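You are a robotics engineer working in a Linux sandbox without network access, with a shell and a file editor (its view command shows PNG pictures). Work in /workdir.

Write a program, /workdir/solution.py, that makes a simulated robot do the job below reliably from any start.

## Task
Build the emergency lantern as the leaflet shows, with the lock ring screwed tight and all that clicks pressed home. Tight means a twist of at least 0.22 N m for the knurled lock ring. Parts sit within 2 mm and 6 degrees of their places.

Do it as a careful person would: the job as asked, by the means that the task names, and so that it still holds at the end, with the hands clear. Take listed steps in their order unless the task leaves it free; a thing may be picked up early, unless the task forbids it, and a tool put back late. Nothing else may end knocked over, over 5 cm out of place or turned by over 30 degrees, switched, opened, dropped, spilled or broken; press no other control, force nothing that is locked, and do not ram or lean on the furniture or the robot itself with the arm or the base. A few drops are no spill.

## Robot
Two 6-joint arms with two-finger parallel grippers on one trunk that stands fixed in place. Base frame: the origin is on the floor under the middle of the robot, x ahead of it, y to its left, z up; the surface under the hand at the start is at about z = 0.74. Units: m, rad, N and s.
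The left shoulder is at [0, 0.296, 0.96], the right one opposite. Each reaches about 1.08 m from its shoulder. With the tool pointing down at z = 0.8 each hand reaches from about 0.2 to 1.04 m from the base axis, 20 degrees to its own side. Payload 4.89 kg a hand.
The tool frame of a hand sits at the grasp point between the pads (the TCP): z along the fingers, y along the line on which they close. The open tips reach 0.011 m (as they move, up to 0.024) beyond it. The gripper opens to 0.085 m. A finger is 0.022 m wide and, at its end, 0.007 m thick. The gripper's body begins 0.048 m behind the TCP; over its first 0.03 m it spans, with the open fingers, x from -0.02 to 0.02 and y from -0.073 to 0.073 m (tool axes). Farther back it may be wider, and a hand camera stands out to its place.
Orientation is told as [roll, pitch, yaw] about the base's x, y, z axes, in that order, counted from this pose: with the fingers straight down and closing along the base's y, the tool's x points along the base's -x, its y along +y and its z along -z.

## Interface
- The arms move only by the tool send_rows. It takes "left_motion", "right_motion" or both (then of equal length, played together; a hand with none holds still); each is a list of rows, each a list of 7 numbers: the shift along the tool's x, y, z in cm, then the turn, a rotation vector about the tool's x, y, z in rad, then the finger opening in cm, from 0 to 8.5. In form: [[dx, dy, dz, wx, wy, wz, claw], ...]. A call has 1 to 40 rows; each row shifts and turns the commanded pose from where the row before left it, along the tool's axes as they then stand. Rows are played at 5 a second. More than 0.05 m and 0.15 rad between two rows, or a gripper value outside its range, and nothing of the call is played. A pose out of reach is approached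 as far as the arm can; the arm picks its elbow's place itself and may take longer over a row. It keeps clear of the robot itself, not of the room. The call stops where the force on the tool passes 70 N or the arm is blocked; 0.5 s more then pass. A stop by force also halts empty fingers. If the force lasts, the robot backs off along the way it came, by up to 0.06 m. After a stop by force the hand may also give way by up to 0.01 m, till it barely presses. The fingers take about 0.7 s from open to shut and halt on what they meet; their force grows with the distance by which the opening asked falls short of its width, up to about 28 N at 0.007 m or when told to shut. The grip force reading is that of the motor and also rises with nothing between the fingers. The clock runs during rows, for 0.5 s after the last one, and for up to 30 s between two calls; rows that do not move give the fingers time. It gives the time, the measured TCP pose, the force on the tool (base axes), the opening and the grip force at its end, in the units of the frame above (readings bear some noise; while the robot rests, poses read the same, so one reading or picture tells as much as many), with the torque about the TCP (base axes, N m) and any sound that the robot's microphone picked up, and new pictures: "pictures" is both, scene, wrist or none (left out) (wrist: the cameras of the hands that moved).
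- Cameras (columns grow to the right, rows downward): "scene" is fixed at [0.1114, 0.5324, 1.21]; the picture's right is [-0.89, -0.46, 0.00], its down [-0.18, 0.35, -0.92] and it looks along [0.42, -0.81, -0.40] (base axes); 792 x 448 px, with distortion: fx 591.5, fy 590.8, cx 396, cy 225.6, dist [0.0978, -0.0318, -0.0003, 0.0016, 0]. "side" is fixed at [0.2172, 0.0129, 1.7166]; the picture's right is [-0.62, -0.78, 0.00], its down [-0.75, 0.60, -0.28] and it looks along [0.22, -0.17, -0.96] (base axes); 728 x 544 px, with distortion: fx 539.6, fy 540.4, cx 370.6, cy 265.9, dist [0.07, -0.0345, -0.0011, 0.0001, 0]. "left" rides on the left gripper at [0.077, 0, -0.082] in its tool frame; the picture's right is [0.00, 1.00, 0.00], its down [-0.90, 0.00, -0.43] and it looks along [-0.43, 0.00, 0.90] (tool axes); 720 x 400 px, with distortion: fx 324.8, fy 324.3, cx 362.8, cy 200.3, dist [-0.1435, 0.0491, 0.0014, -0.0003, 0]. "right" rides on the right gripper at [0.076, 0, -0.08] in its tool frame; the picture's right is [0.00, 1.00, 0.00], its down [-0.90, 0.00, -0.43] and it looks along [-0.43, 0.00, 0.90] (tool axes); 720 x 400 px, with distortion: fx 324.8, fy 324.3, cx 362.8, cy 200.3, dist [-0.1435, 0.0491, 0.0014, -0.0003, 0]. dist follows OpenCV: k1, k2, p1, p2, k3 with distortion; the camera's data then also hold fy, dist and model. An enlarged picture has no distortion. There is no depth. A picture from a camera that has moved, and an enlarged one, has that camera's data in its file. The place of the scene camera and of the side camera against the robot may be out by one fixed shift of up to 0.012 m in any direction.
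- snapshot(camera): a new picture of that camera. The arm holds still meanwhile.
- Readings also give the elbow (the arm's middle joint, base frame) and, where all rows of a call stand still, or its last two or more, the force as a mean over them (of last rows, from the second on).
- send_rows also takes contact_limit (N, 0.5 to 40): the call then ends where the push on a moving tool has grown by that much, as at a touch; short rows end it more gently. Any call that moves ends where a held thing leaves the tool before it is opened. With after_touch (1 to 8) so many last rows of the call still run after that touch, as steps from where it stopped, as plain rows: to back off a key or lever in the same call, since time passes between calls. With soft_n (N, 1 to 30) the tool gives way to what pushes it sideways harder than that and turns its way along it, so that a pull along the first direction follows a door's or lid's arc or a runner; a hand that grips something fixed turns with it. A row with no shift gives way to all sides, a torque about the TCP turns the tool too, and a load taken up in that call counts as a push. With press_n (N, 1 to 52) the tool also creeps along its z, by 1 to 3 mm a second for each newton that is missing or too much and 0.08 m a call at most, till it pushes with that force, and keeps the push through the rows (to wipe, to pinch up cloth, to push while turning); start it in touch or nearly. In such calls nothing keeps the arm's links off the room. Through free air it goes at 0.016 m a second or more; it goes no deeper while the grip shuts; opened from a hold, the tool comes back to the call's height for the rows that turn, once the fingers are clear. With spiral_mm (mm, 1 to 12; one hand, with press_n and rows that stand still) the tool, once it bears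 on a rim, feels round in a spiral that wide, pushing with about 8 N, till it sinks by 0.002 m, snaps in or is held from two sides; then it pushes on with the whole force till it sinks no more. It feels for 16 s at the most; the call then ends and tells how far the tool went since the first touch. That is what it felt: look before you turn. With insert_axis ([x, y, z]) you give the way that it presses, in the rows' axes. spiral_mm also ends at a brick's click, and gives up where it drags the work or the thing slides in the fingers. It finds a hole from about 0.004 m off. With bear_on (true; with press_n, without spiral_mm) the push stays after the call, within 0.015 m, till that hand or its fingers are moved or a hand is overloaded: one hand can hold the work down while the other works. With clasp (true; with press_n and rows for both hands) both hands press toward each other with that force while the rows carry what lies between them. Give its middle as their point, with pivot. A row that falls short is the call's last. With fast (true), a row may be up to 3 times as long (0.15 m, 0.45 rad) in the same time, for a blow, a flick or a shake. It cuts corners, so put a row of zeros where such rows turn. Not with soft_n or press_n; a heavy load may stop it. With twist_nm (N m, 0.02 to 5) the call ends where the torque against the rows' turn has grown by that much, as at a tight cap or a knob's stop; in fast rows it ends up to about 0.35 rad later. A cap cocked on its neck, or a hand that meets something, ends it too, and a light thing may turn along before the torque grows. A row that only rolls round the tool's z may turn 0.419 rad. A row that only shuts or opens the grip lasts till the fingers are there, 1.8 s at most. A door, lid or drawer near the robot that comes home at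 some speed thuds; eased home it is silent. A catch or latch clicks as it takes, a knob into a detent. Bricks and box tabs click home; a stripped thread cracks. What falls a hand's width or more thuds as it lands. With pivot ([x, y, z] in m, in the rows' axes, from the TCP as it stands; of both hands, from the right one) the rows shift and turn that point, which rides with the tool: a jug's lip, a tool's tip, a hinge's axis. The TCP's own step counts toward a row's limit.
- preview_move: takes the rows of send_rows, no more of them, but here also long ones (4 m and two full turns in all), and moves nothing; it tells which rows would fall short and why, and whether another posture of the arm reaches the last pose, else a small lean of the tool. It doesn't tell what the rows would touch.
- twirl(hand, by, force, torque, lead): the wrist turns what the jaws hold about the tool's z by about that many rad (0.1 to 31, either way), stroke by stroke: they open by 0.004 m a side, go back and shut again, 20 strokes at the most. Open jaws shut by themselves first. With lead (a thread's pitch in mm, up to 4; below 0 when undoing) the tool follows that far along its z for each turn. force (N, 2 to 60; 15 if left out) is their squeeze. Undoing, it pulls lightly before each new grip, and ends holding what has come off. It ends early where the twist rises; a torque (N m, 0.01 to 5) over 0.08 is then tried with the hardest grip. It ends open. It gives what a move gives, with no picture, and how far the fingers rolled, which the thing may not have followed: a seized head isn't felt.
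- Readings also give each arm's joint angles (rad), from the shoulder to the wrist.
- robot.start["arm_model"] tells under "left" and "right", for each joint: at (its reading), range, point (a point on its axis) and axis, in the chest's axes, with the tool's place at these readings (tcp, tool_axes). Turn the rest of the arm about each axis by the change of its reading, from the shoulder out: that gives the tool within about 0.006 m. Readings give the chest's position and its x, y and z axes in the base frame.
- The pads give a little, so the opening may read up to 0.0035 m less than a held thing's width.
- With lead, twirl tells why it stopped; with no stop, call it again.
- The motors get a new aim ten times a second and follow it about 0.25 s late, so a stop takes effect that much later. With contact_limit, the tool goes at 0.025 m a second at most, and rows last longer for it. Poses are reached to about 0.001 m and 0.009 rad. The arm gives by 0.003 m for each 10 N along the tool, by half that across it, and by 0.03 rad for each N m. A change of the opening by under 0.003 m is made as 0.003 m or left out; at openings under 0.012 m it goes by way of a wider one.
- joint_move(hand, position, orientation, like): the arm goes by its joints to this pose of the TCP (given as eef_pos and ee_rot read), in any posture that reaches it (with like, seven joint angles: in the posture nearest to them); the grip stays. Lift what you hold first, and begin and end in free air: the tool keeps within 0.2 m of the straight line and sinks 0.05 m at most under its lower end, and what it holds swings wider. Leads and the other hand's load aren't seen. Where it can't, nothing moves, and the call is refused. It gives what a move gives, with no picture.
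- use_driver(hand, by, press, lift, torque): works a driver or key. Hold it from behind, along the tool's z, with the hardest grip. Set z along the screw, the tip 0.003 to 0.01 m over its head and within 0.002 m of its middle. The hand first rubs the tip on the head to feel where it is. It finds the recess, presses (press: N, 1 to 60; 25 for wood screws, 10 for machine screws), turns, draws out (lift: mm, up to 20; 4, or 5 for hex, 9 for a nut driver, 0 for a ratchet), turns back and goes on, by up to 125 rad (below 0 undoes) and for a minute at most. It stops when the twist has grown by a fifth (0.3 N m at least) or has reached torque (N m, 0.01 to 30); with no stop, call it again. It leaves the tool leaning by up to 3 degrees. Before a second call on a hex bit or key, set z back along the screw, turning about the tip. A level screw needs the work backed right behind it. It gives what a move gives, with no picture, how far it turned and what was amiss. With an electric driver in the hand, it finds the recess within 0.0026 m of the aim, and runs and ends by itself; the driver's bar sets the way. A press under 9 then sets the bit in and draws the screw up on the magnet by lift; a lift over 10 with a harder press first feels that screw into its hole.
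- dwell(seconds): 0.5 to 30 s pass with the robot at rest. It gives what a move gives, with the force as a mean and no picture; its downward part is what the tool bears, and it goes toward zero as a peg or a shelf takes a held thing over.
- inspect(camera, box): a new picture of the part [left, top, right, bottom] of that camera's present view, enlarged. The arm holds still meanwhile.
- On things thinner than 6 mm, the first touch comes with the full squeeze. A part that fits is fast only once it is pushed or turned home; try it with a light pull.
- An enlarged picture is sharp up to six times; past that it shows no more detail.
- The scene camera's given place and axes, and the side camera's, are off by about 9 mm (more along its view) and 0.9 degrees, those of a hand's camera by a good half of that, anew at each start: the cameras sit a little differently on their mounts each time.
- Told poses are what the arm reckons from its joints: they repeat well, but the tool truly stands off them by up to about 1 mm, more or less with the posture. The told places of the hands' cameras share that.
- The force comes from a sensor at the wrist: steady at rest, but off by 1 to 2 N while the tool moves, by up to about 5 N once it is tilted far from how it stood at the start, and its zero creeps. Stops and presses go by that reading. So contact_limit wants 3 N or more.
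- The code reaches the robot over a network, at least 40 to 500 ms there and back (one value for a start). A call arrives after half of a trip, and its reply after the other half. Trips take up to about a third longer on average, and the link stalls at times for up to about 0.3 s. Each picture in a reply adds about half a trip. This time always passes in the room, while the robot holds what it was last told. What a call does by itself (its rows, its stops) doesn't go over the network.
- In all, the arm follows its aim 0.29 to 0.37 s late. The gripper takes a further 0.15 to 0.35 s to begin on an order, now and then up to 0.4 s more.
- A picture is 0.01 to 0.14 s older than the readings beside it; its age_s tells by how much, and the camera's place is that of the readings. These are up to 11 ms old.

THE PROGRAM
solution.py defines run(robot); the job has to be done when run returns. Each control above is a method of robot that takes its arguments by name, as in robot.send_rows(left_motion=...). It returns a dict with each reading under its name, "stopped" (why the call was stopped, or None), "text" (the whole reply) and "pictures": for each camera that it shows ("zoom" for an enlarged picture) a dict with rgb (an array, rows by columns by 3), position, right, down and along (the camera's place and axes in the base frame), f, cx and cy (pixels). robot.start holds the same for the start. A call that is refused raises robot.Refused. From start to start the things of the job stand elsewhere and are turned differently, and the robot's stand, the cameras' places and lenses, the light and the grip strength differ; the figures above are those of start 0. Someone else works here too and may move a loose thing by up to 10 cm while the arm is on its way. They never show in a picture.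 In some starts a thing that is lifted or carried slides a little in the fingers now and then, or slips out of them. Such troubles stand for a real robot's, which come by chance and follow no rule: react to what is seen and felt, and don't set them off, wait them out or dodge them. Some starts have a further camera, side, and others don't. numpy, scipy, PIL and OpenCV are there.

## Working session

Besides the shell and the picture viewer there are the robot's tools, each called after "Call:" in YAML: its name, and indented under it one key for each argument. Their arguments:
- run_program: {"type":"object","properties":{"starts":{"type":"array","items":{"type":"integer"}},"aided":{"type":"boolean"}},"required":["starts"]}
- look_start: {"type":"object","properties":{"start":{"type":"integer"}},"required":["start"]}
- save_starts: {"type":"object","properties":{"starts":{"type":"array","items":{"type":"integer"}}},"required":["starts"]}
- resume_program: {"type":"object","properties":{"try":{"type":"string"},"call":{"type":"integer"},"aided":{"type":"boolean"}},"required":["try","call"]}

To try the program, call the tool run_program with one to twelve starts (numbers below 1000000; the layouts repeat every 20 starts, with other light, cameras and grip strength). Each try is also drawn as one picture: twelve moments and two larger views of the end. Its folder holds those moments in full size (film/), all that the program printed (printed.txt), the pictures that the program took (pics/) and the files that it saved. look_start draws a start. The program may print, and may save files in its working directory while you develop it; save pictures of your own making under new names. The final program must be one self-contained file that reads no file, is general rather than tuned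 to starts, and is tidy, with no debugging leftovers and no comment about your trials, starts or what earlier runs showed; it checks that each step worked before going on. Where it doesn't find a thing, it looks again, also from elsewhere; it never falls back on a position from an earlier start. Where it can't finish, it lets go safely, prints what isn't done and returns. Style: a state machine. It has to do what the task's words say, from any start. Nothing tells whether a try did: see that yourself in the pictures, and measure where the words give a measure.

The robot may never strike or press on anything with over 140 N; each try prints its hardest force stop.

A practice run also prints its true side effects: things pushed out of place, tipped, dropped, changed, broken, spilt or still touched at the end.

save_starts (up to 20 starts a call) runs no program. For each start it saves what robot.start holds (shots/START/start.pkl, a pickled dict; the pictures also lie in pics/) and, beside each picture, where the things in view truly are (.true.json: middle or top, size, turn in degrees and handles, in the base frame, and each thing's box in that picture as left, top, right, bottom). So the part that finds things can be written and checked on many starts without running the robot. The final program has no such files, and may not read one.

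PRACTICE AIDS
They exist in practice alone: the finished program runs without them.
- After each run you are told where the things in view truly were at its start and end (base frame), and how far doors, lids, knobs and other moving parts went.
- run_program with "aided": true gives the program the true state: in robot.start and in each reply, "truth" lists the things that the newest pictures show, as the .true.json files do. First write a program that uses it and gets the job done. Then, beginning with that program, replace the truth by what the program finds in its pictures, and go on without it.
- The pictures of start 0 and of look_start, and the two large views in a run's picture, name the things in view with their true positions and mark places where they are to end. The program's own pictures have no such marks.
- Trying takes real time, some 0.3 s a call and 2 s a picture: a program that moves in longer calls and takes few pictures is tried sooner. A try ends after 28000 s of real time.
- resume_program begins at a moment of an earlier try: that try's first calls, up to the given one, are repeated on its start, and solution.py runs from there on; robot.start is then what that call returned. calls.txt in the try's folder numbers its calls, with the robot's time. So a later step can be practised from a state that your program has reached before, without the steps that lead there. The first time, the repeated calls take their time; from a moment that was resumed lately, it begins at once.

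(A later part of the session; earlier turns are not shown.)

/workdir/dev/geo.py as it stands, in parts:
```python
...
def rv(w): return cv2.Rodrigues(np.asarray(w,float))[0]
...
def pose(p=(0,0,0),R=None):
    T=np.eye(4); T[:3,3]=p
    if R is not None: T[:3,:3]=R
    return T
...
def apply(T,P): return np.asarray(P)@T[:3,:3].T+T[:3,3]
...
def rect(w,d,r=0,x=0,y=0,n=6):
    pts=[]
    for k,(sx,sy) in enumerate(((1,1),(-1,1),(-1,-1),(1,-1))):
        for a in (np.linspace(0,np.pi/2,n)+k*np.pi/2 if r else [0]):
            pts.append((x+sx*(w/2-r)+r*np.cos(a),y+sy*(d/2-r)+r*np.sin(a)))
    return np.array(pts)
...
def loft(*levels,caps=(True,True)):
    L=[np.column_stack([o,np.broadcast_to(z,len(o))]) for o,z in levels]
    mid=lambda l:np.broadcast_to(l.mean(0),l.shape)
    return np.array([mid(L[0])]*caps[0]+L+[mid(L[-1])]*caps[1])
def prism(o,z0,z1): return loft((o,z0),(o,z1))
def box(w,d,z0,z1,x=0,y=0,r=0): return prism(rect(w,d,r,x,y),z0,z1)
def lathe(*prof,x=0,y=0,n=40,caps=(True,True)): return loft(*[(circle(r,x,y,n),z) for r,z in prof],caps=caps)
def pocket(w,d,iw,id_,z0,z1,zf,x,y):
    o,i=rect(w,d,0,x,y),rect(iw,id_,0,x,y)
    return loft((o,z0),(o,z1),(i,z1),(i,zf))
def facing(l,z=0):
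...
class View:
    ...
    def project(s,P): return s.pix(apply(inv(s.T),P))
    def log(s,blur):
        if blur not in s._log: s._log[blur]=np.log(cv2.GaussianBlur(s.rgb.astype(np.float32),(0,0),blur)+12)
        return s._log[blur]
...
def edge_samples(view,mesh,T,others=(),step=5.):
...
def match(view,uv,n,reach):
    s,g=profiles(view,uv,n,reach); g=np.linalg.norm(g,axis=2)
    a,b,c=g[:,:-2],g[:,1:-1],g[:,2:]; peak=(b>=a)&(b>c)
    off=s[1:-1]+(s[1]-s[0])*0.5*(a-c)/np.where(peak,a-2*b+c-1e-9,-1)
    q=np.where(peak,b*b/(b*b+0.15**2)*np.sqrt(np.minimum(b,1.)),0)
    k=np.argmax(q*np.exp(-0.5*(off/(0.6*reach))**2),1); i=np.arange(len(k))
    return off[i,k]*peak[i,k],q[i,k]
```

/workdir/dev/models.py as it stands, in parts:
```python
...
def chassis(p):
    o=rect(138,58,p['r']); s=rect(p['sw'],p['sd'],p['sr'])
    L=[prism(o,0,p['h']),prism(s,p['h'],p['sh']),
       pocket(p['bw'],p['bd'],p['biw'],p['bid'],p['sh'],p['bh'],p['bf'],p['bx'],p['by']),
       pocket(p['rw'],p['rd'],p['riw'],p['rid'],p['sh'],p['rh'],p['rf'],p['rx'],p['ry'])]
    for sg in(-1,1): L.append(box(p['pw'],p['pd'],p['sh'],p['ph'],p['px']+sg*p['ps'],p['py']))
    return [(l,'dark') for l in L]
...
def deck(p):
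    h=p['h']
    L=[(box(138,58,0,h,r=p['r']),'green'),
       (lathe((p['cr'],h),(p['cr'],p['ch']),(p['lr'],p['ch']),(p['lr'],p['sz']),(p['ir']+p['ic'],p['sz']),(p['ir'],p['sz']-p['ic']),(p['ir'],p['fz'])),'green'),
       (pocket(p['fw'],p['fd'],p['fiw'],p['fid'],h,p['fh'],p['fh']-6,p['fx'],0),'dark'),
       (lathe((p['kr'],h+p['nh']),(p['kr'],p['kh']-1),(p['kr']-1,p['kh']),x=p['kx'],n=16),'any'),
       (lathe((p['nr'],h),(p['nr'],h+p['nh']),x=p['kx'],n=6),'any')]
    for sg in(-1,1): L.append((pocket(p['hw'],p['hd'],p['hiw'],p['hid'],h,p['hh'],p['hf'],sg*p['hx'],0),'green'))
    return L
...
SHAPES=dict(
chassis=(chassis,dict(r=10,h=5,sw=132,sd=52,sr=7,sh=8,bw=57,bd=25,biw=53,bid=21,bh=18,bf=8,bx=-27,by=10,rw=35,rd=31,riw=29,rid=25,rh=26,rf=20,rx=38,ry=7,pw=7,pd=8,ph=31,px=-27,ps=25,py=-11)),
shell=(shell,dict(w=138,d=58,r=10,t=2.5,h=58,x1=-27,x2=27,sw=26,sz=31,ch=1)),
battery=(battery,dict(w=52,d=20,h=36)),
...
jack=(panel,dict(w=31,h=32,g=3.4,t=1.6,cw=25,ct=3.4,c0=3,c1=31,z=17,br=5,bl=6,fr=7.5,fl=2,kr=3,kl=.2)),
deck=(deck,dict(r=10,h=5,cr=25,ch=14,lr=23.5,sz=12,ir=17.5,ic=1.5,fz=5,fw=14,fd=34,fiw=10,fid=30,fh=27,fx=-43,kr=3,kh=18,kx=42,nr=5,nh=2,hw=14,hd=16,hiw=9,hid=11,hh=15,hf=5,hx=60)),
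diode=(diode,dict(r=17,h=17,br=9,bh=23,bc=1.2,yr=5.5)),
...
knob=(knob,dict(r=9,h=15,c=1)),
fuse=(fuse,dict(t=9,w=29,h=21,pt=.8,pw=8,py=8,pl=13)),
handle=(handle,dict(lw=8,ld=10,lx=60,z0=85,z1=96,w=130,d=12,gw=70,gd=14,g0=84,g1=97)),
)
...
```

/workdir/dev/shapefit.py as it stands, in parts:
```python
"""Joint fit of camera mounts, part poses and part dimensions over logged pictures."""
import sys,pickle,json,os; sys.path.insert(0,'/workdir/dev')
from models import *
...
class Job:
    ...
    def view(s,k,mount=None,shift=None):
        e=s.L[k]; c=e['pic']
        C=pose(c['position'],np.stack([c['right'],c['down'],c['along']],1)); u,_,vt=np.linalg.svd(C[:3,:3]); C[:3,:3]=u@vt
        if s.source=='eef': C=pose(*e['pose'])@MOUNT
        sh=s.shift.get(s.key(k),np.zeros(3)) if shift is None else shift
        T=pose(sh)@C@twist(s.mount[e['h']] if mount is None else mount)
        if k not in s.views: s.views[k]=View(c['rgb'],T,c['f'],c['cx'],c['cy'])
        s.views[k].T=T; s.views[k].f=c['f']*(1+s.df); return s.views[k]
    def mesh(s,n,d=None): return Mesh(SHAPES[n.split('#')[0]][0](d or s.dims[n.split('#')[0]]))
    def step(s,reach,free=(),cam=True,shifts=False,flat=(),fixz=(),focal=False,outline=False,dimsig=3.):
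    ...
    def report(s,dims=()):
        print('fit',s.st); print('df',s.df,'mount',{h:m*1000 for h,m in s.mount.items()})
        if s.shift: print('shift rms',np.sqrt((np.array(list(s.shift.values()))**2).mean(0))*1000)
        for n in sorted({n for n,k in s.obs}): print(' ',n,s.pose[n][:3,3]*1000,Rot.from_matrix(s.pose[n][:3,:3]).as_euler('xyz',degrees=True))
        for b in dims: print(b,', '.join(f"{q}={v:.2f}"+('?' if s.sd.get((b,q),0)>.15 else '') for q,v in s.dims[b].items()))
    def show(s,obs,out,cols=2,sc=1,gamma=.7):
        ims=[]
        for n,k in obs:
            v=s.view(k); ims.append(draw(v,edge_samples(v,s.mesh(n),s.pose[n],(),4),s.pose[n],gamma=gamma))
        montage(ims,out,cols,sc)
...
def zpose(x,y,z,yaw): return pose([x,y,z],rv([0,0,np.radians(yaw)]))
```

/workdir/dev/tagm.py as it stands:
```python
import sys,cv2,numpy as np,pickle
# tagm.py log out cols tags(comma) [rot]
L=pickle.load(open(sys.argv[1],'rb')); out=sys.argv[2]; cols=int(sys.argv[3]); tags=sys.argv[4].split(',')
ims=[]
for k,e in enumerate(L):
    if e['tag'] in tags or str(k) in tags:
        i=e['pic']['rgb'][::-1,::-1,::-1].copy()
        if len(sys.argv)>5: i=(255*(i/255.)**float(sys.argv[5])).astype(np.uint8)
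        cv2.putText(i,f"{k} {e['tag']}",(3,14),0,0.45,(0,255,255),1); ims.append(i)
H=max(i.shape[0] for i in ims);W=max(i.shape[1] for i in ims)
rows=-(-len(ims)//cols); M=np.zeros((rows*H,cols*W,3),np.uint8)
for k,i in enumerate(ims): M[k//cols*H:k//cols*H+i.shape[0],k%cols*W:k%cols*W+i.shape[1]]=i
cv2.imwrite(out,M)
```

View /tmp/a.png

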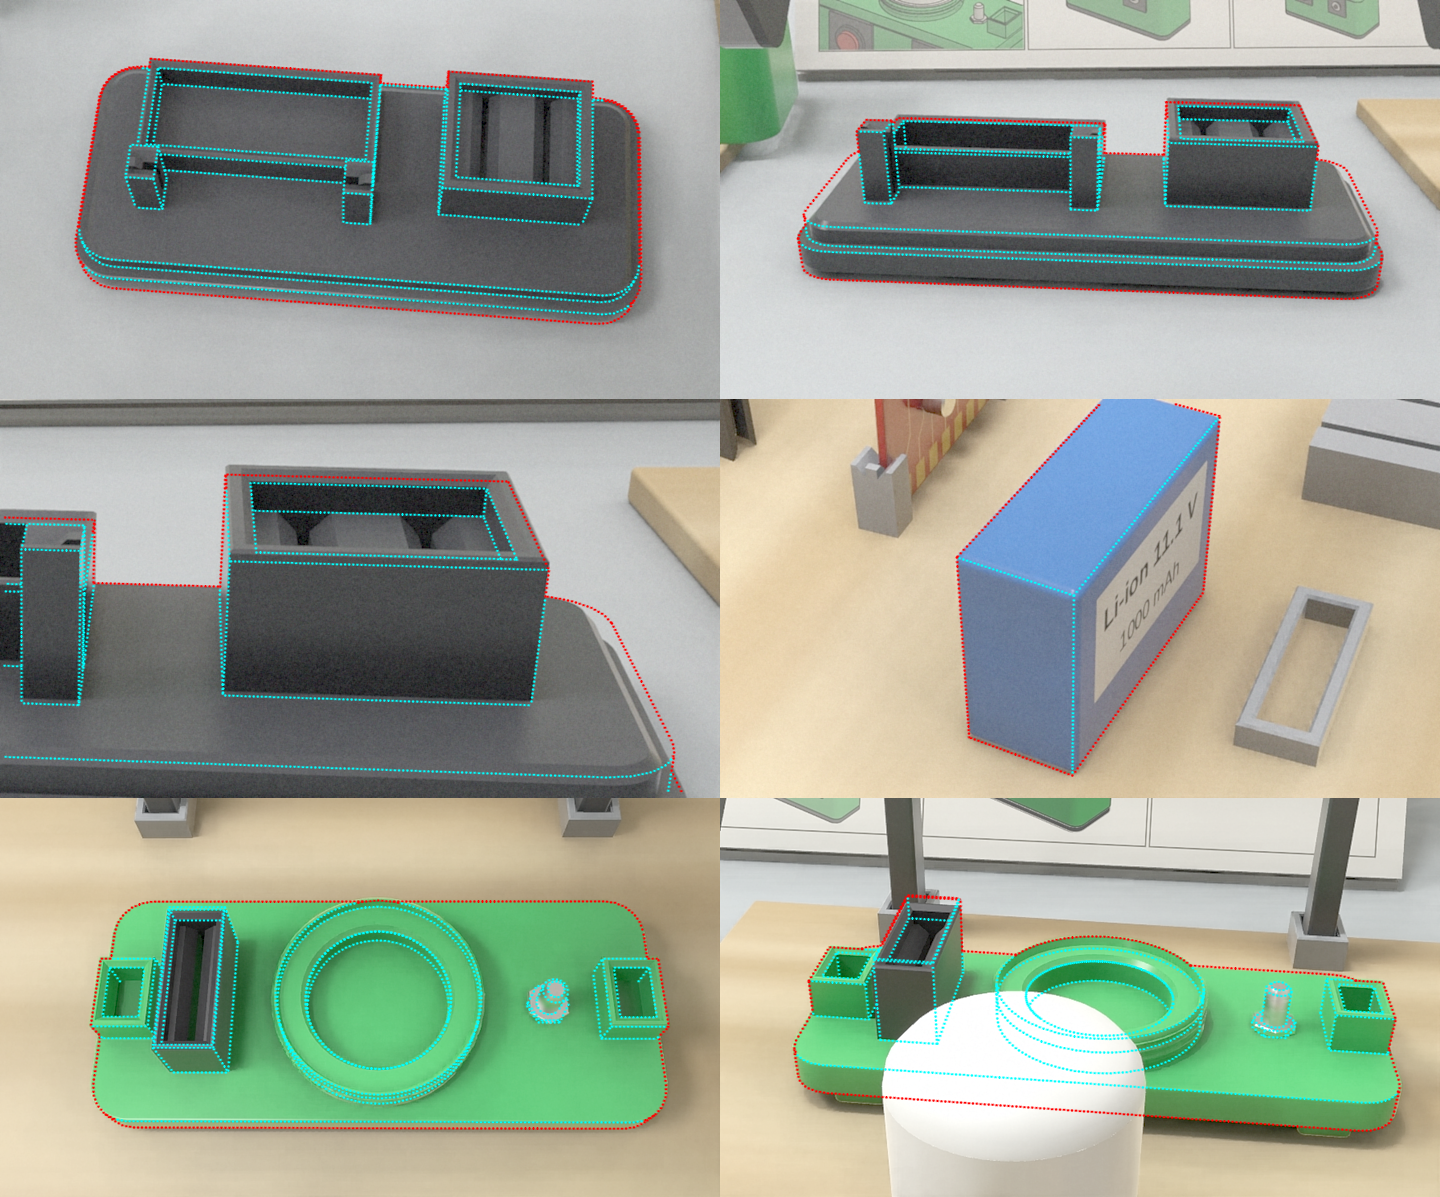

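```bash
cd /workdir; python - <<'E'
import re
s=open('dev/geo.py').read()
s=s.replace('''def pocket(w,d,iw,id_,z0,z1,zf,x,y):
    o,i=rect(w,d,0,x,y),rect(iw,id_,0,x,y)
    return loft((o,z0),(o,z1),(i,z1),(i,zf))''','''def pocket(w,d,iw,id_,z0,z1,zf,x,y,c=1.):
    o,i=rect(w,d,0,x,y),rect(iw,id_,0,x,y)
    return loft((o,z0),(o,z1),(rect(iw+2*c,id_+2*c,0,x,y),z1),(i,z1-c),(i,zf))''')
open('dev/geo.py','w').write(s)
s=open('dev/models.py').read()
s=s.replace("prism(s,p['h'],p['sh']),","loft((s,p['h']),(s,p['sh']-p['sc']),(rect(p['sw']-2*p['sc'],p['sd']-2*p['sc'],p['sr']-p['sc']),p['sh'])),")
s=s.replace("p['bx'],p['by']),","p['bx'],p['by'],p['bc']),").replace("p['rx'],p['ry'])]","p['rx'],p['ry'],p['rc'])]")
s=s.replace("dict(r=10,h=5,sw=132,sd=52,sr=7,sh=8,bw=57,bd=25,biw=53,bid=21,bh=18,bf=8,bx=-27,by=10,rw=35,rd=31,riw=29,rid=25,rh=26,rf=20,rx=38,ry=7,pw=7,pd=8,ph=31,px=-27,ps=25,py=-11)",
"dict(r=10,h=7,sw=131.5,sd=51.5,sr=7,sh=13,sc=1.3,bw=57.3,bd=25.3,biw=53,bid=21,bh=22,bf=13,bx=-26,by=11,bc=1.,rw=35,rd=31,riw=29,rid=25,rh=29.5,rf=25,rx=36.3,ry=7,rc=1.,pw=6.5,pd=8.2,ph=31,px=-26,ps=25.3,py=-8)")
s=s.replace("dict(w=138,d=58,r=10,t=2.5,h=58,x1=-27,x2=27,sw=26,sz=31,ch=1)","dict(w=138,d=58,r=10,t=3,h=58,x1=-30,x2=30,sw=26.4,sz=28,ch=1.3)")
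open('dev/models.py','w').write(s)
E
cat > /tmp/f5.py <<'E'
import sys; sys.path.insert(0,'/workdir/dev')
from shapefit import *
L=pickle.load(open('/workdir/runs/005_start3/log.pkl','rb')); tag=lambda t:[k for k,e in enumerate(L) if e['tag']==t]
J=Job(L,'eef'); J.mount,J.pose,D,J.shift=pickle.load(open('/tmp/j4.pkl','rb')); J.shift={}
A=('chassis','battery')
J.obs=[(n,k) for n in A for k in tag(n)]+[('chassis',k) for k in tag('socket')]
foc=len(sys.argv)>1
for r in(2,2,2,1.5,1.5,1,1,1): J.step(r,flat=A,fixz=A,shifts=True,focal=foc)
for r in(1,1,1,.7,.7,.5,.5,.5,.5): J.step(r,flat=A,fixz=A,free=A,dimsig=.3,shifts=True,focal=foc)
J.report(A); print({k[1:]:(v*1000).round(1) for k,v in J.shift.items()}.values())
pickle.dump((J.mount,J.pose,J.dims,J.shift),open('/tmp/j5.pkl','wb'))
for n in('pads85','pads50','pads20','pads0'): J.pose[n]=pose(*L[4]['pose'])
J.show([('chassis',13),('chassis',20),('chassis',21),('chassis',23),('pads85',4),('pads85',5),('pads50',7),('pads0',9)],'/tmp/a.png',gamma=.55)
E
time python /tmp/f5.py 1;  python /tmp/f5.py
```

```text
fit [('chassis', 10, 0.45, 0.77), ('chassis', 12, 0.46, 0.79), ('chassis', 14, 0.49, 0.77), ('chassis', 16, 0.42, 0.82), ('chassis', 18, 0.45, 0.88), ('chassis', 20, 0.55, 0.81), ('chassis', 22, 0.51, 0.76), ('battery', 24, 0.58, 0.77), ('battery', 26, 0.71, 0.62), ('battery', 28, 0.43, 0.72), ('chassis', 11, 0.55, 0.79), ('chassis', 13, 0.78, 0.71), ('chassis', 15, 0.55, 0.78), ('chassis', 17, 0.53, 0.8), ('chassis', 19, 0.63, 0.81), ('chassis', 21, 0.93, 0.66), ('chassis', 23, 0.7, 0.71)]
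df -0.0031876168933587063 mount {'left': array([ 4.95, -3.72, -6.6 ,  4.67, -9.21,  1.14]), 'right': array([0., 0., 0., 0., 0., 0.])}
shift rms [0.34 0.25 0.34]
  battery [444.84 -19.87 746.  ] [ -0.    0.  -95.8]
  chassis [ 545.84 -246.41  740.  ] [  0.    -0.   -94.77]
chassis r=9.63, h=7.52, sw=131.86, sd=51.50, sr=6.58, sh=12.89, sc=1.57, bw=57.43, bd=25.44, biw=53.10, bid=21.01, bh=22.83, bf=13.09, bx=-26.20, by=10.99, bc=1.15, rw=34.89, rd=30.80, riw=28.81, rid=24.75, rh=29.77, rf=25.05, rx=36.13, ry=7.00, rc=1.13, pw=6.51, pd=8.24, ph=30.95, px=-26.10, ps=25.30, py=-8.02
battery w=51.59, d=18.89, h=35.55
dict_values([array([0.5, 0.3, 0.4]), array([-0. ,  0.2,  0.3]), array([ 0.1,  0.2, -0.1]), array([-0.1,  0.2, -0.1]), array([-0.6,  0.1, -0.3]), array([ 0.4, -0.1,  0.3]), array([-0.6,  0.1, -0.5]), array([ 0.1, -0.4, -0.5]), array([ 0.2, -0.2, -0.3]), array([ 0.1, -0.4,  0.5])])
fit [('chassis', 10, 0.45, 0.78), ('chassis', 12, 0.46, 0.79), ('chassis', 14, 0.5, 0.77), ('chassis', 16, 0.42, 0.82), ('chassis', 18, 0.45, 0.88), ('chassis', 20, 0.56, 0.81), ('chassis', 22, 0.52, 0.77), ('battery', 24, 0.86, 0.59), ('battery', 26, 0.86, 0.54), ('battery', 28, 0.88, 0.47), ('chassis', 11, 0.55, 0.8), ('chassis', 13, 0.78, 0.71), ('chassis', 15, 0.56, 0.78), ('chassis', 17, 0.53, 0.8), ('chassis', 19, 0.63, 0.8), ('chassis', 21, 0.92, 0.66), ('chassis', 23, 0.7, 0.71)]
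df 1.1010654381560818e-13 mount {'left': array([ 5.01, -3.76, -7.51,  4.52, -9.36,  1.2 ]), 'right': array([0., 0., 0., 0., 0., 0.])}
shift rms [0.36 0.22 0.38]
  battery [445.12 -19.94 746.  ] [  0.    0.  -95.1]
  chassis [ 545.8 -246.4  740. ] [  0.    -0.   -94.77]
chassis r=9.62, h=7.52, sw=131.86, sd=51.50, sr=6.59, sh=12.90, sc=1.57, bw=57.43, bd=25.44, biw=53.11, bid=21.01, bh=22.85, bf=13.11, bx=-26.20, by=10.99, bc=1.15, rw=34.89, rd=30.80, riw=28.82, rid=24.76, rh=29.78, rf=25.05, rx=36.14, ry=7.01, rc=1.13, pw=6.51, pd=8.25, ph=30.97, px=-26.11, ps=25.31, py=-8.02
battery w=51.72, d=19.57, h=35.21
dict_values([array([0.3, 0. , 0.5]), array([-0.1, -0.4,  0.7]), array([ 0.1,  0.2, -0.2]), array([ 0. ,  0.1, -0.1]), array([ 0.4, -0.3, -0.4]), array([0.3, 0.3, 0. ]), array([ 0.3, -0.2, -0.6]), array([-0.6,  0.1, -0.2]), array([-0.7, -0. , -0.1]), array([-0.1,  0.2,  0.3])])
real	0m7.270s
user	0m13.418s
sys	0m0.307s
```

View /tmp/a.png

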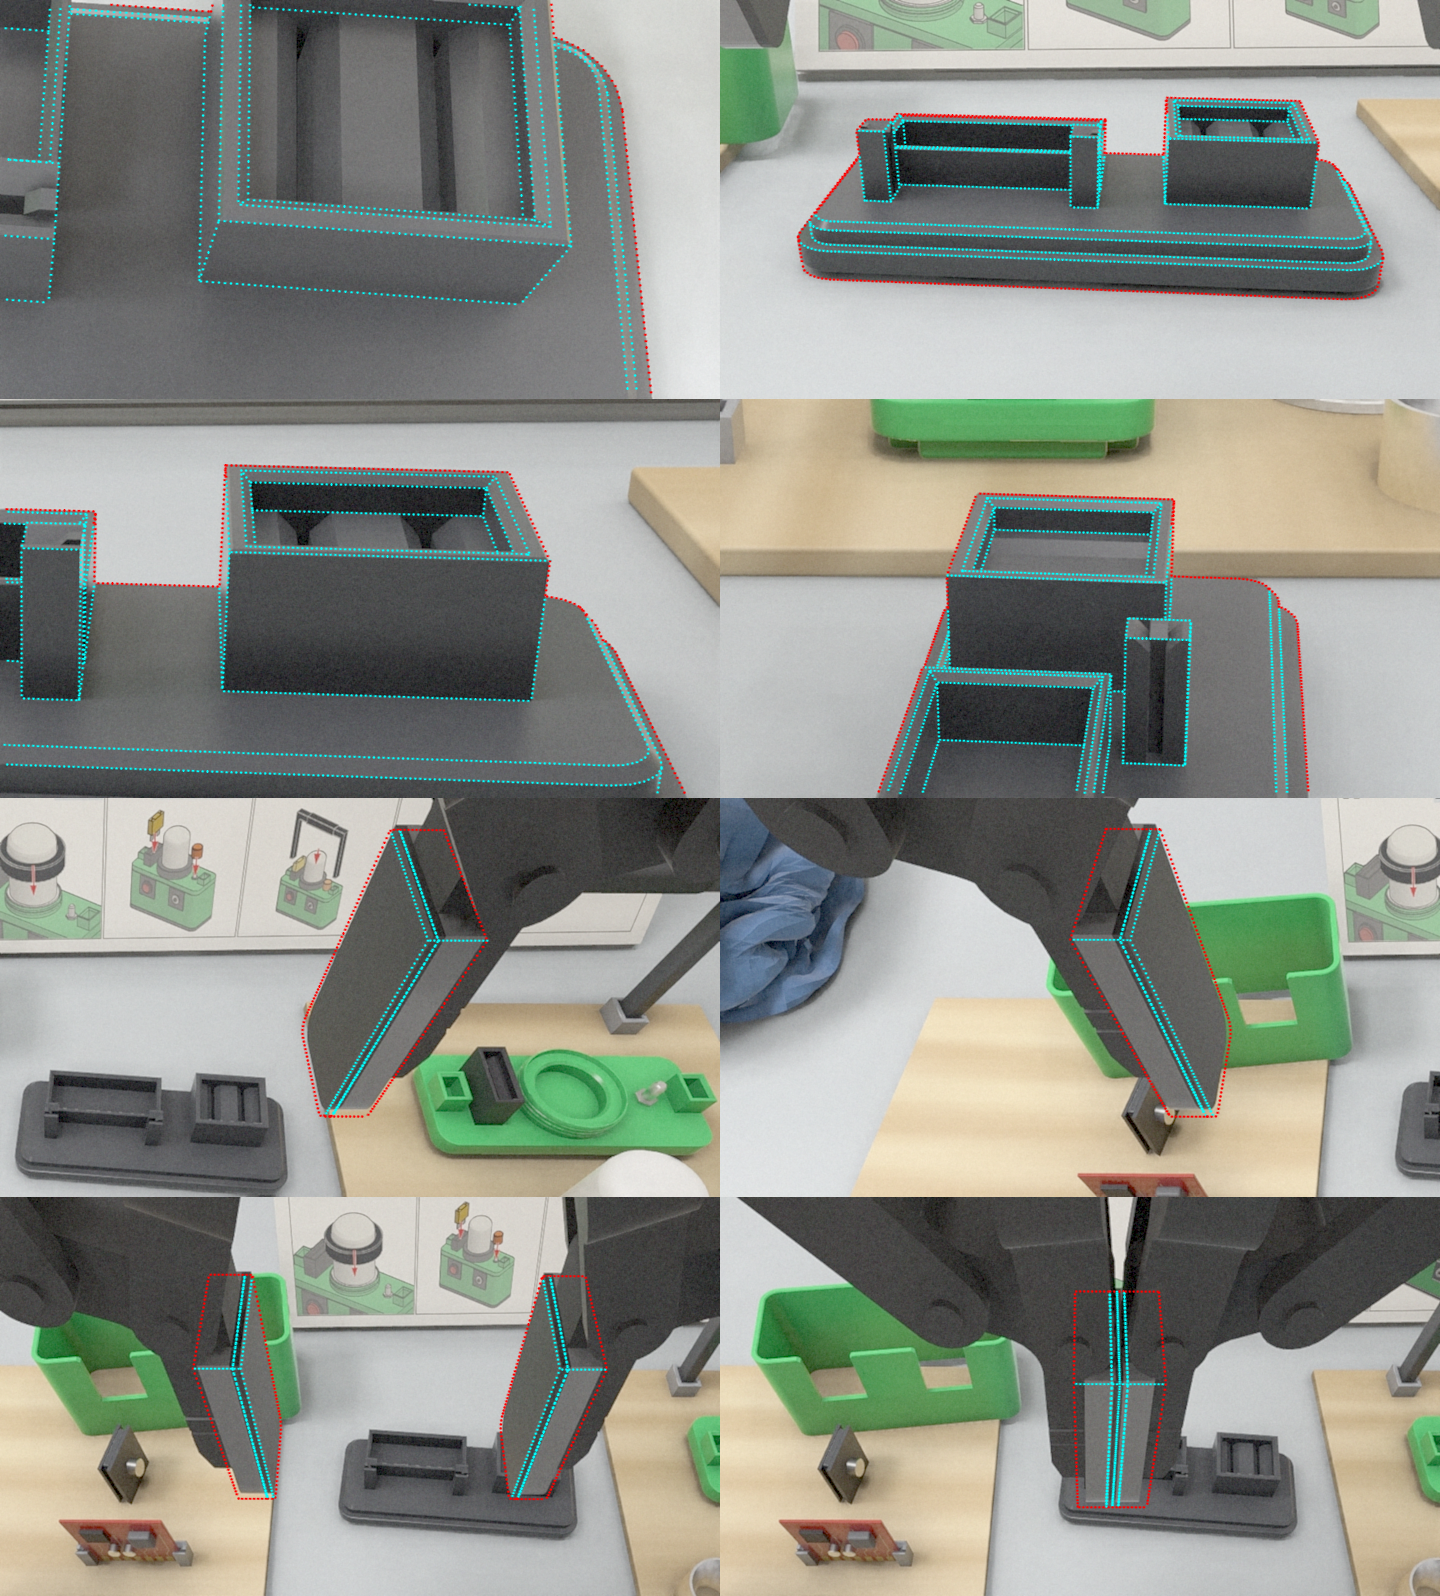

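```bash
cd /workdir; python dev/tagm.py runs/005_start3/log.pkl /tmp/a.png 2 collar,49,50,37,41 0.8;  python dev/tagm.py runs/005_start3/log.pkl /tmp/b.png 3 yellow,knob,dome,reflector 0.8; python - <<'E'
import cv2
i=cv2.imread('/tmp/b.png'); cv2.imwrite('/tmp/b.png',cv2.resize(i,None,fx=.7,fy=.7,interpolation=cv2.INTER_AREA))
E
```

```text
(no output)
```

View /tmp/a.png

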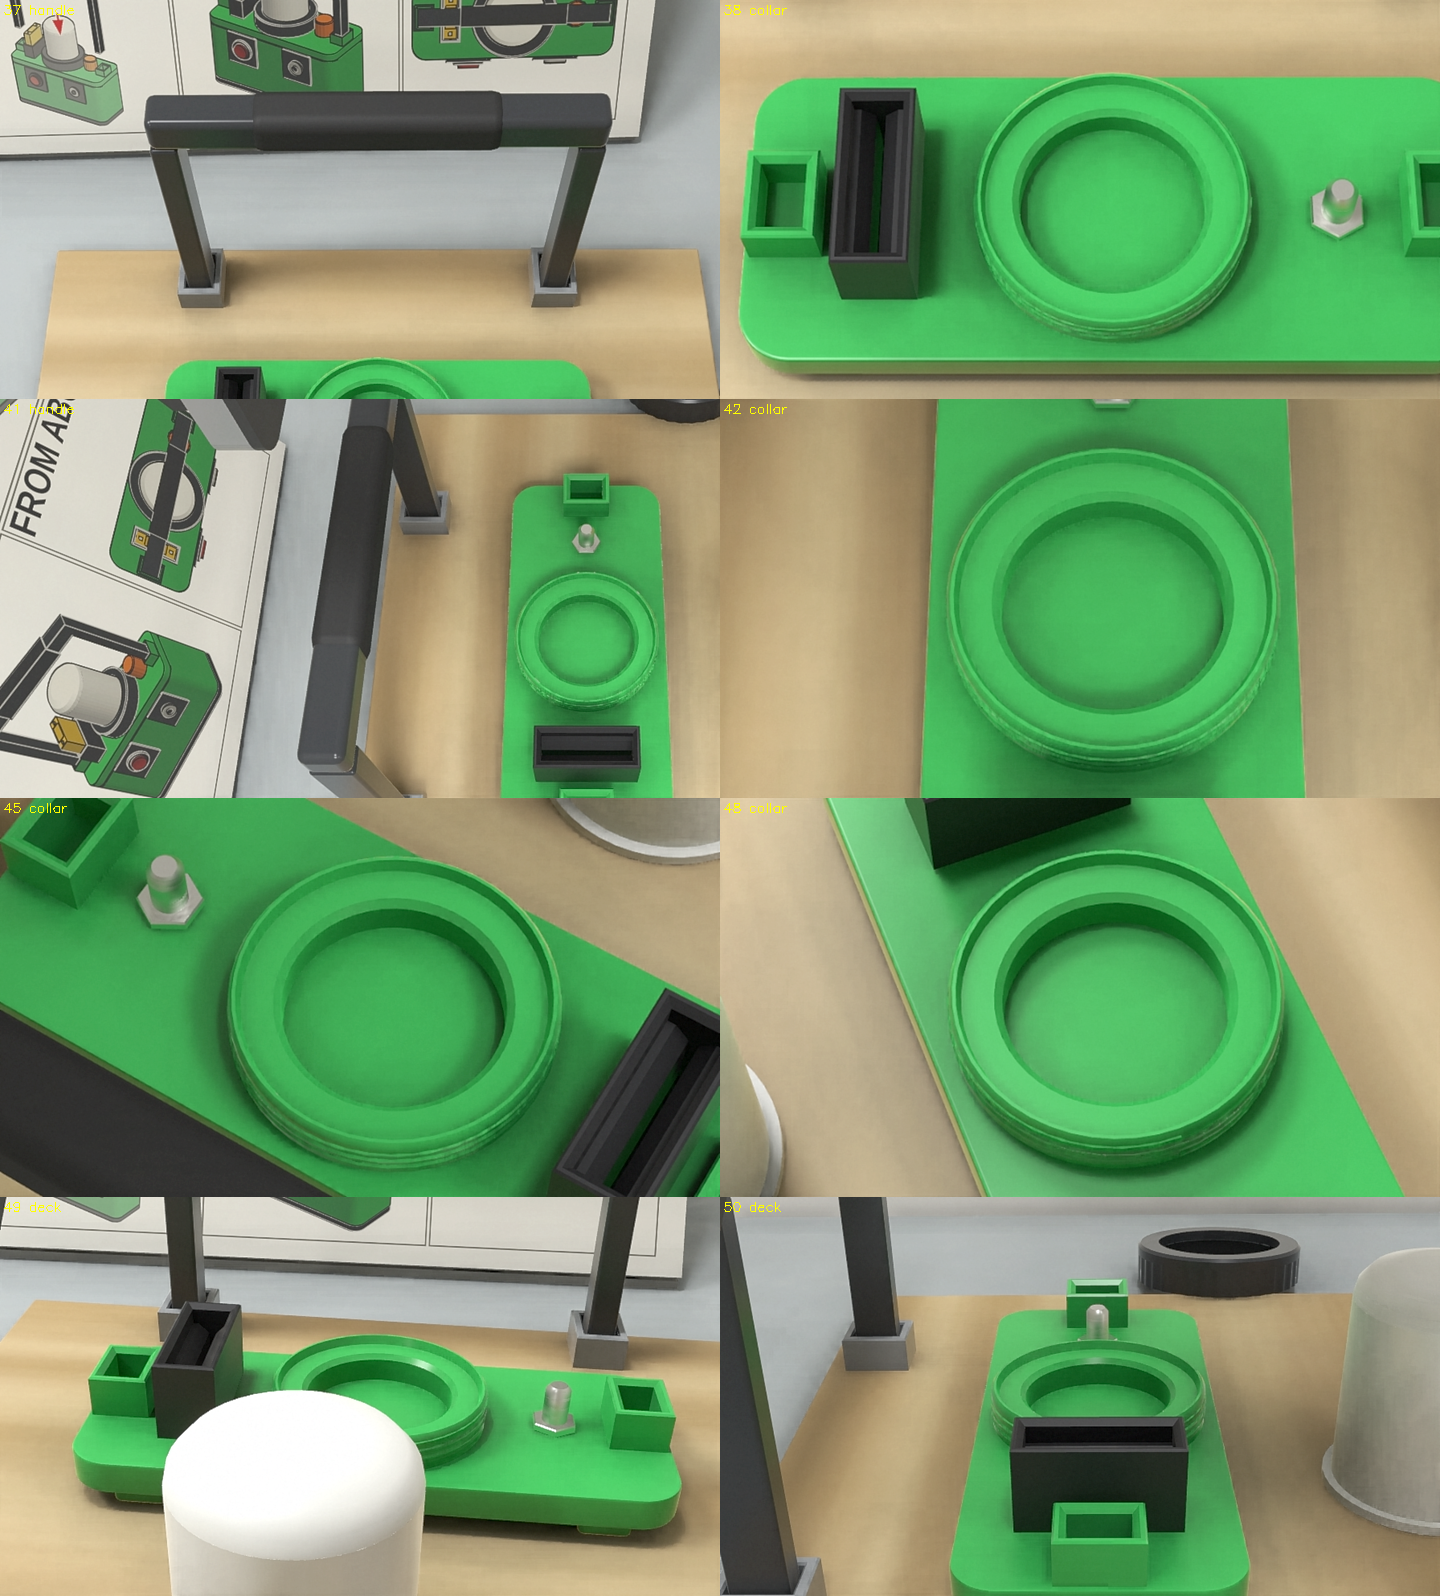

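View /tmp/b.png

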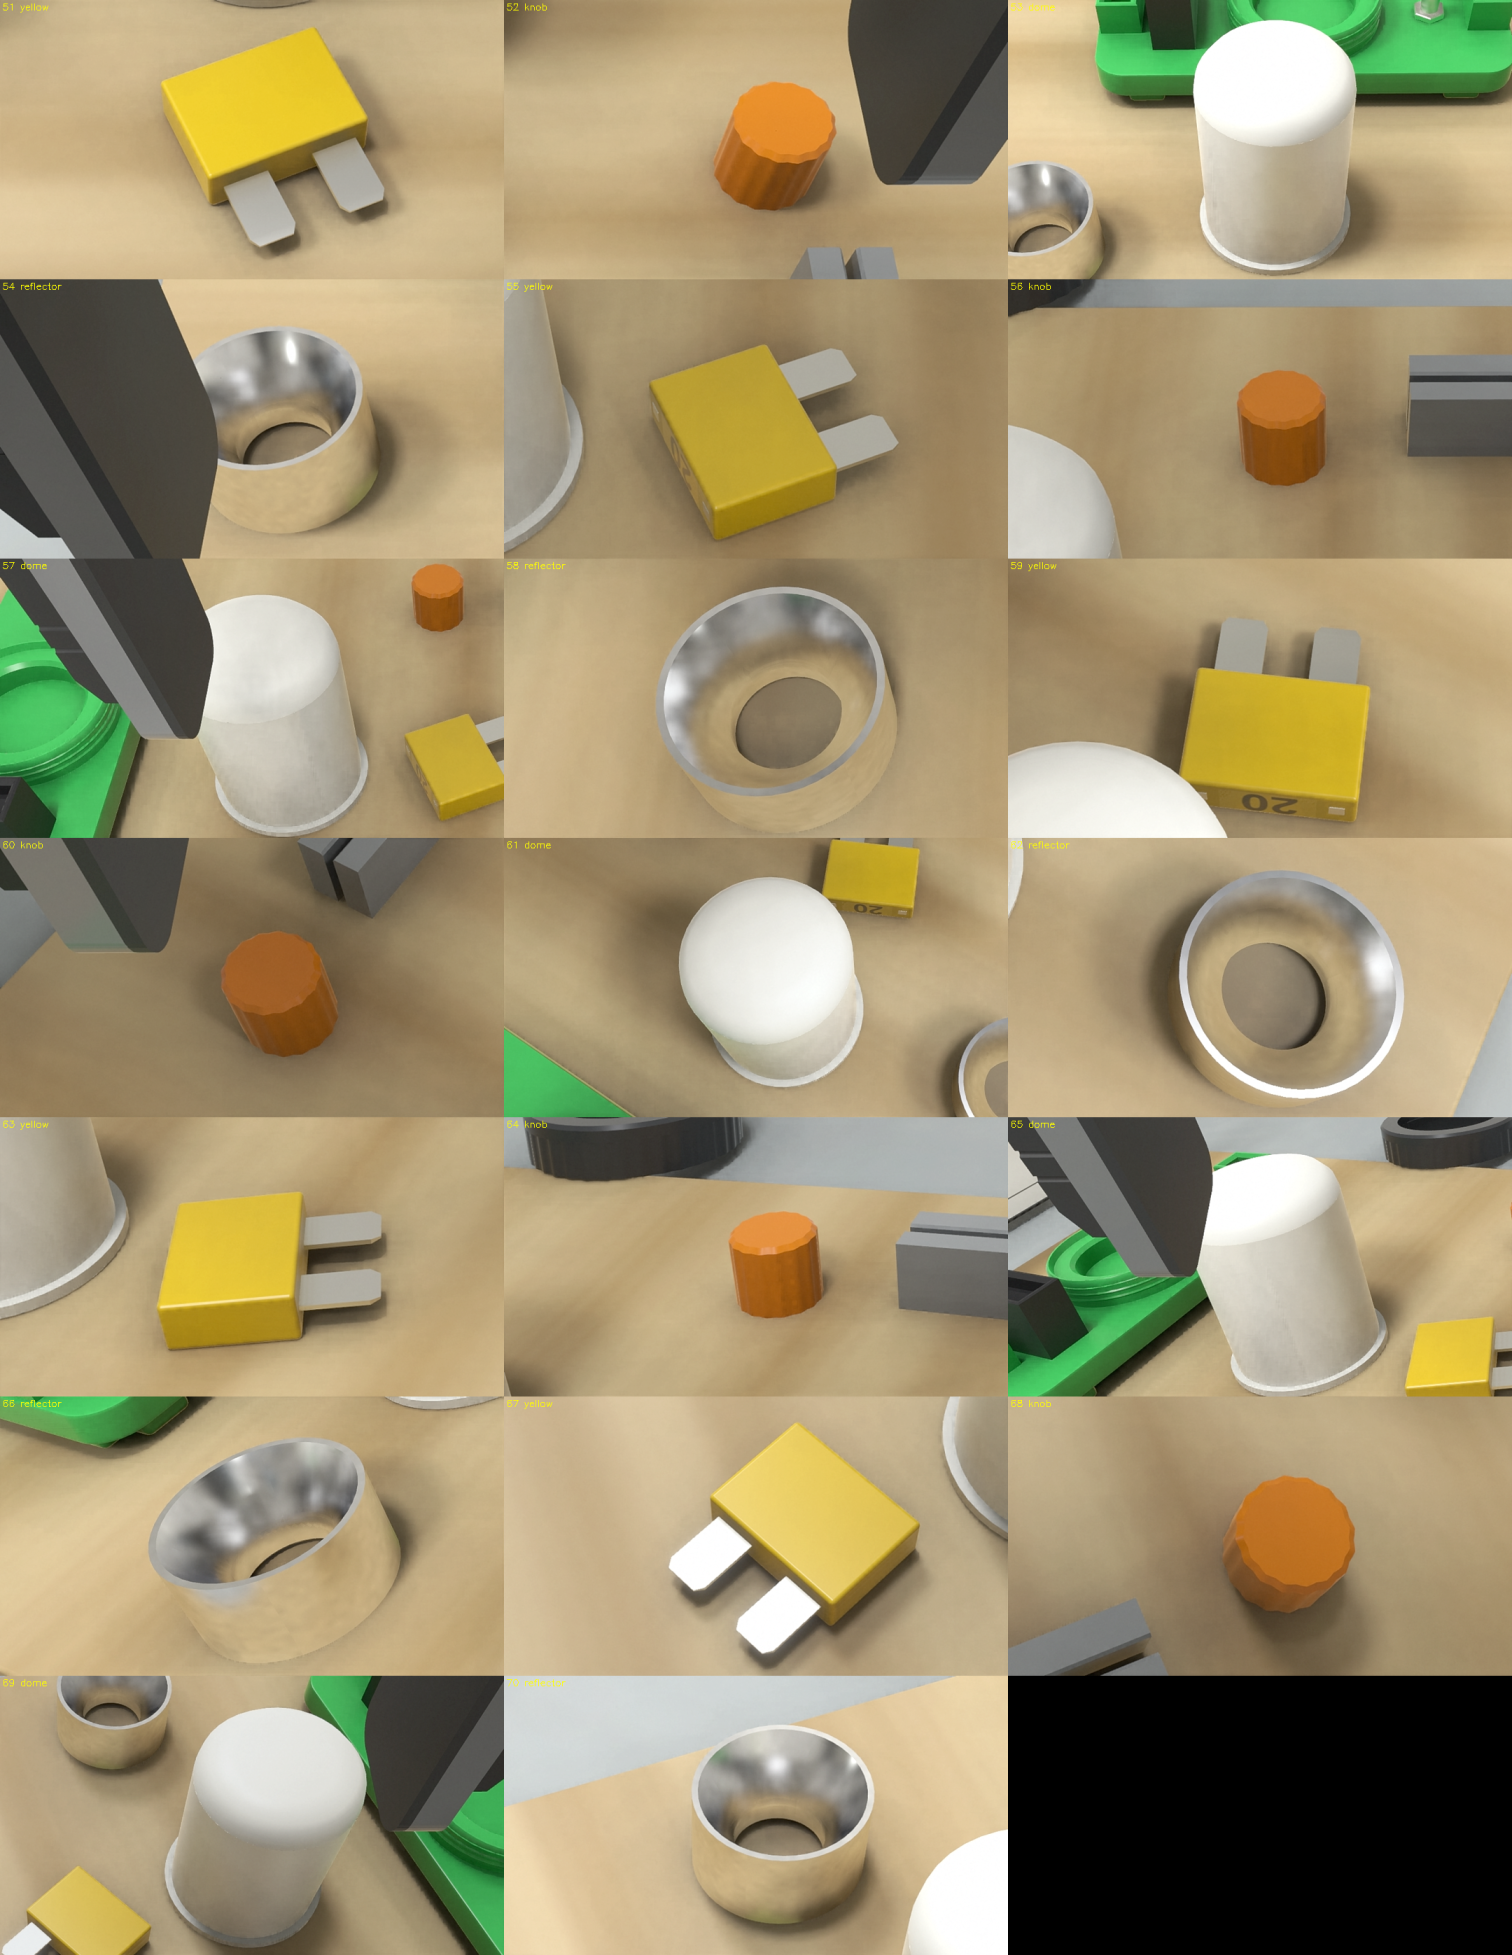

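```bash
cd /workdir; python - <<'E'
s=open('dev/models.py').read()
s=s.replace("L=[(box(138,58,0,h,r=p['r']),'green'),","L=[(box(138,58,p['h0'],h,r=p['r']),'green'),")
s=s.replace("p['fh']-6,p['fx'],0),'dark')","p['fh']-p['fdp'],p['fx'],0,p['fc']),'dark')").replace("sg*p['hx'],0),'green')","sg*p['hx'],0,p['hc']),'green')")
s=s.replace("dict(r=10,h=5,cr=25,ch=14,lr=23.5,sz=12,ir=17.5,ic=1.5,fz=5,fw=14,fd=34,fiw=10,fid=30,fh=27,fx=-43,kr=3,kh=18,kx=42,nr=5,nh=2,hw=14,hd=16,hiw=9,hid=11,hh=15,hf=5,hx=60)",
"dict(h0=0,r=10,h=7,cr=24.8,ch=16.5,lr=23.8,sz=14,ir=17.6,ic=1.5,fz=7,fw=14,fd=34,fiw=9.8,fid=29.8,fc=1,fdp=4,fh=27.3,fx=-43,kr=3,kh=19,kx=42.3,nr=5.15,nh=1.8,hw=13.5,hd=17.3,hiw=8.6,hid=12.5,hc=1.1,hh=17,hf=7,hx=61.5)")
s=s.replace("dict(lw=8,ld=10,lx=60,z0=85,z1=96,w=130,d=12,gw=70,gd=14,g0=84,g1=97)","dict(lw=7.6,ld=11.5,lx=61.5,z0=86,z1=96,w=130,d=12,gw=70,gd=14,g0=85,g1=97)")
s=s.replace("dict(t=9,w=29,h=21,pt=.8,pw=8,py=8,pl=13)","dict(t=9,w=29,h=21,pt=.8,pw=8.5,py=8.3,pl=13)")
open('dev/models.py','w').write(s)
E
cat > /tmp/f6.py <<'E'
import sys; sys.path.insert(0,'/workdir/dev')
from shapefit import *
L=pickle.load(open('/workdir/runs/005_start3/log.pkl','rb')); tag=lambda t:[k for k,e in enumerate(L) if e['tag']==t]
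J=Job(L,'eef'); J.mount,P,D,_=pickle.load(open('/tmp/j4.pkl','rb')); J.pose['deck']=P['deck']; J.pose['deck'][2,3]=.751
J.pose['dome']=zpose(.483,-.447,.746,0); J.pose['knob']=zpose(.44,-.52,.746,0); J.pose['reflector']=zpose(.47,-.377,.746,0); J.pose['handle']=zpose(.625,-.457,.746,-90)
tr=[t for t in json.load(open('/workdir/shots/3/pics/000_scene.true.json'))['things'] if 'yellow' in t['name']][0]; print(tr)
v=J.view(51)
best=None
for yaw in range(0,360,2):
    R=rv([0,0,np.radians(yaw)])@rv([0,np.pi/2,0]); T=pose(np.array([.427,-.449,.7505])-R@[0,0,.004],R)
    S=edge_samples(v,J.mesh('fuse'),T); d,q=match(v,v.project(apply(T,S['P'])),S['n'],12); sc=(q*(abs(d)<10)).mean()
    if best is None or sc>best[0]: best=sc,yaw,T
print(best[:2]); J.pose['fuse']=best[2]
A=('deck','dome','knob','reflector','handle','fuse')
J.obs=[(n,k) for n in A for k in tag(n)]+[('deck',k) for k in tag('collar')]+[('fuse',k) for k in tag('yellow')]
J.obs=[o for o in J.obs if o[1] not in(54,57,65)]
for r in(3,3,2,2,2,1.5,1.5,1): J.step(r,flat=A,fixz=A,shifts=True)
for r in(1.5,1.5,1,1,1,.7,.7,.5,.5,.5,.5): J.step(r,flat=A,fixz=A,free=A,dimsig=.3,shifts=True)
J.report(A)
pickle.dump((J.mount,J.pose,J.dims,J.shift),open('/tmp/j6.pkl','wb'))
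J.show([('deck',38),('deck',45),('deck',49),('deck',50),('handle',37),('handle',41),('dome',53),('reflector',70),('fuse',55),('knob',64)],'/tmp/a.png',gamma=.7)
E
time python /tmp/f6.py
```

```text
{'name': 'yellow lantern fuse', 'centre': [0.427, -0.449, 0.75], 'size': [0.009, 0.029, 0.034], 'yaw': -158.0, 'tilt': 90, 'foot_top_z': [0.746, 0.755], 'box': [442, 262, 463, 272]}
(np.float32(0.45650452), 28)
fit [('deck', 36, 0.46, 0.85), ('deck', 39, 0.48, 0.87), ('deck', 40, 0.46, 0.84), ('deck', 43, 0.5, 0.8), ('deck', 46, 0.54, 0.81), ('deck', 49, 0.55, 0.77), ('deck', 50, 0.57, 0.83), ('dome', 53, 0.43, 0.94), ('dome', 61, 0.6, 0.86), ('dome', 69, 0.51, 0.82), ('knob', 52, 0.75, 0.91), ('knob', 56, 0.82, 0.74), ('knob', 60, 0.79, 0.81), ('knob', 64, 0.76, 0.66), ('knob', 68, 0.99, 0.66), ('reflector', 58, 0.77, 0.73), ('reflector', 62, 0.57, 0.69), ('reflector', 66, 0.52, 0.7), ('reflector', 70, 0.53, 0.71), ('handle', 37, 0.39, 0.84), ('handle', 41, 0.53, 0.67), ('handle', 44, 0.49, 0.73), ('handle', 47, 0.48, 0.71), ('deck', 38, 0.58, 0.79), ('deck', 42, 0.56, 0.85), ('deck', 45, 0.71, 0.73), ('deck', 48, 0.8, 0.71), ('fuse', 51, 0.79, 0.83), ('fuse', 55, 0.78, 0.8), ('fuse', 59, 0.98, 0.62), ('fuse', 63, 0.77, 0.88), ('fuse', 67, 0.77, 0.83)]
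df -2.0512745818480088e-12 mount {'left': array([0., 0., 0., 0., 0., 0.]), 'right': array([ 1.45,  1.21,  0.14,  0.26, 12.96,  0.58])}
shift rms [0.15 0.14 0.3 ]
  deck [ 560.35 -457.11  751.  ] [ -0.     0.   -90.01]
  dome [ 483.89 -446.81  746.  ] [ 0.  -0.  -0.9]
  fuse [ 423.8  -451.02  750.5 ] [-169.57   90.   -145.85]
  handle [ 625.76 -457.02  746.  ] [  0.  -0. -90.]
  knob [ 440.7  -520.28  746.  ] [-0.   -0.   -1.03]
  reflector [ 470.75 -376.27  746.  ] [-0.    0.    3.68]
deck h0=-0.46, r=9.27, h=7.18, cr=24.57, ch=16.58, lr=24.55, sz=14.54, ir=17.49, ic=1.23, fz=7.58, fw=13.83, fd=34.22, fiw=9.46, fid=29.90, fc=1.27, fdp=5.00, fh=26.75, fx=-43.37, kr=3.03, kh=18.88, kx=42.23, nr=5.21, nh=2.22, hw=13.43, hd=17.68, hiw=8.64, hid=12.63, hc=1.24, hh=17.50, hf=7.73, hx=61.42
dome fr=23.43, fh=2.52, r0=21.36, r=21.43, c=8.42?, cz=7.47?, h=54.00
knob r=8.93, h=14.03, c=0.00
reflector r=16.88, r0=18.20, h=18.13, tr=16.89, ir=9.79, iz=7.42
handle lw=7.56, ld=11.21, lx=61.34, z0=85.85, z1=94.24, w=130.33, d=11.72, gw=69.33, gd=12.73, g0=85.02, g1=95.15
fuse t=8.00, w=29.21, h=21.53, pt=0.64, pw=8.25, py=8.15, pl=12.96
real	0m23.554s
user	0m43.122s
sys	0m0.473s
```

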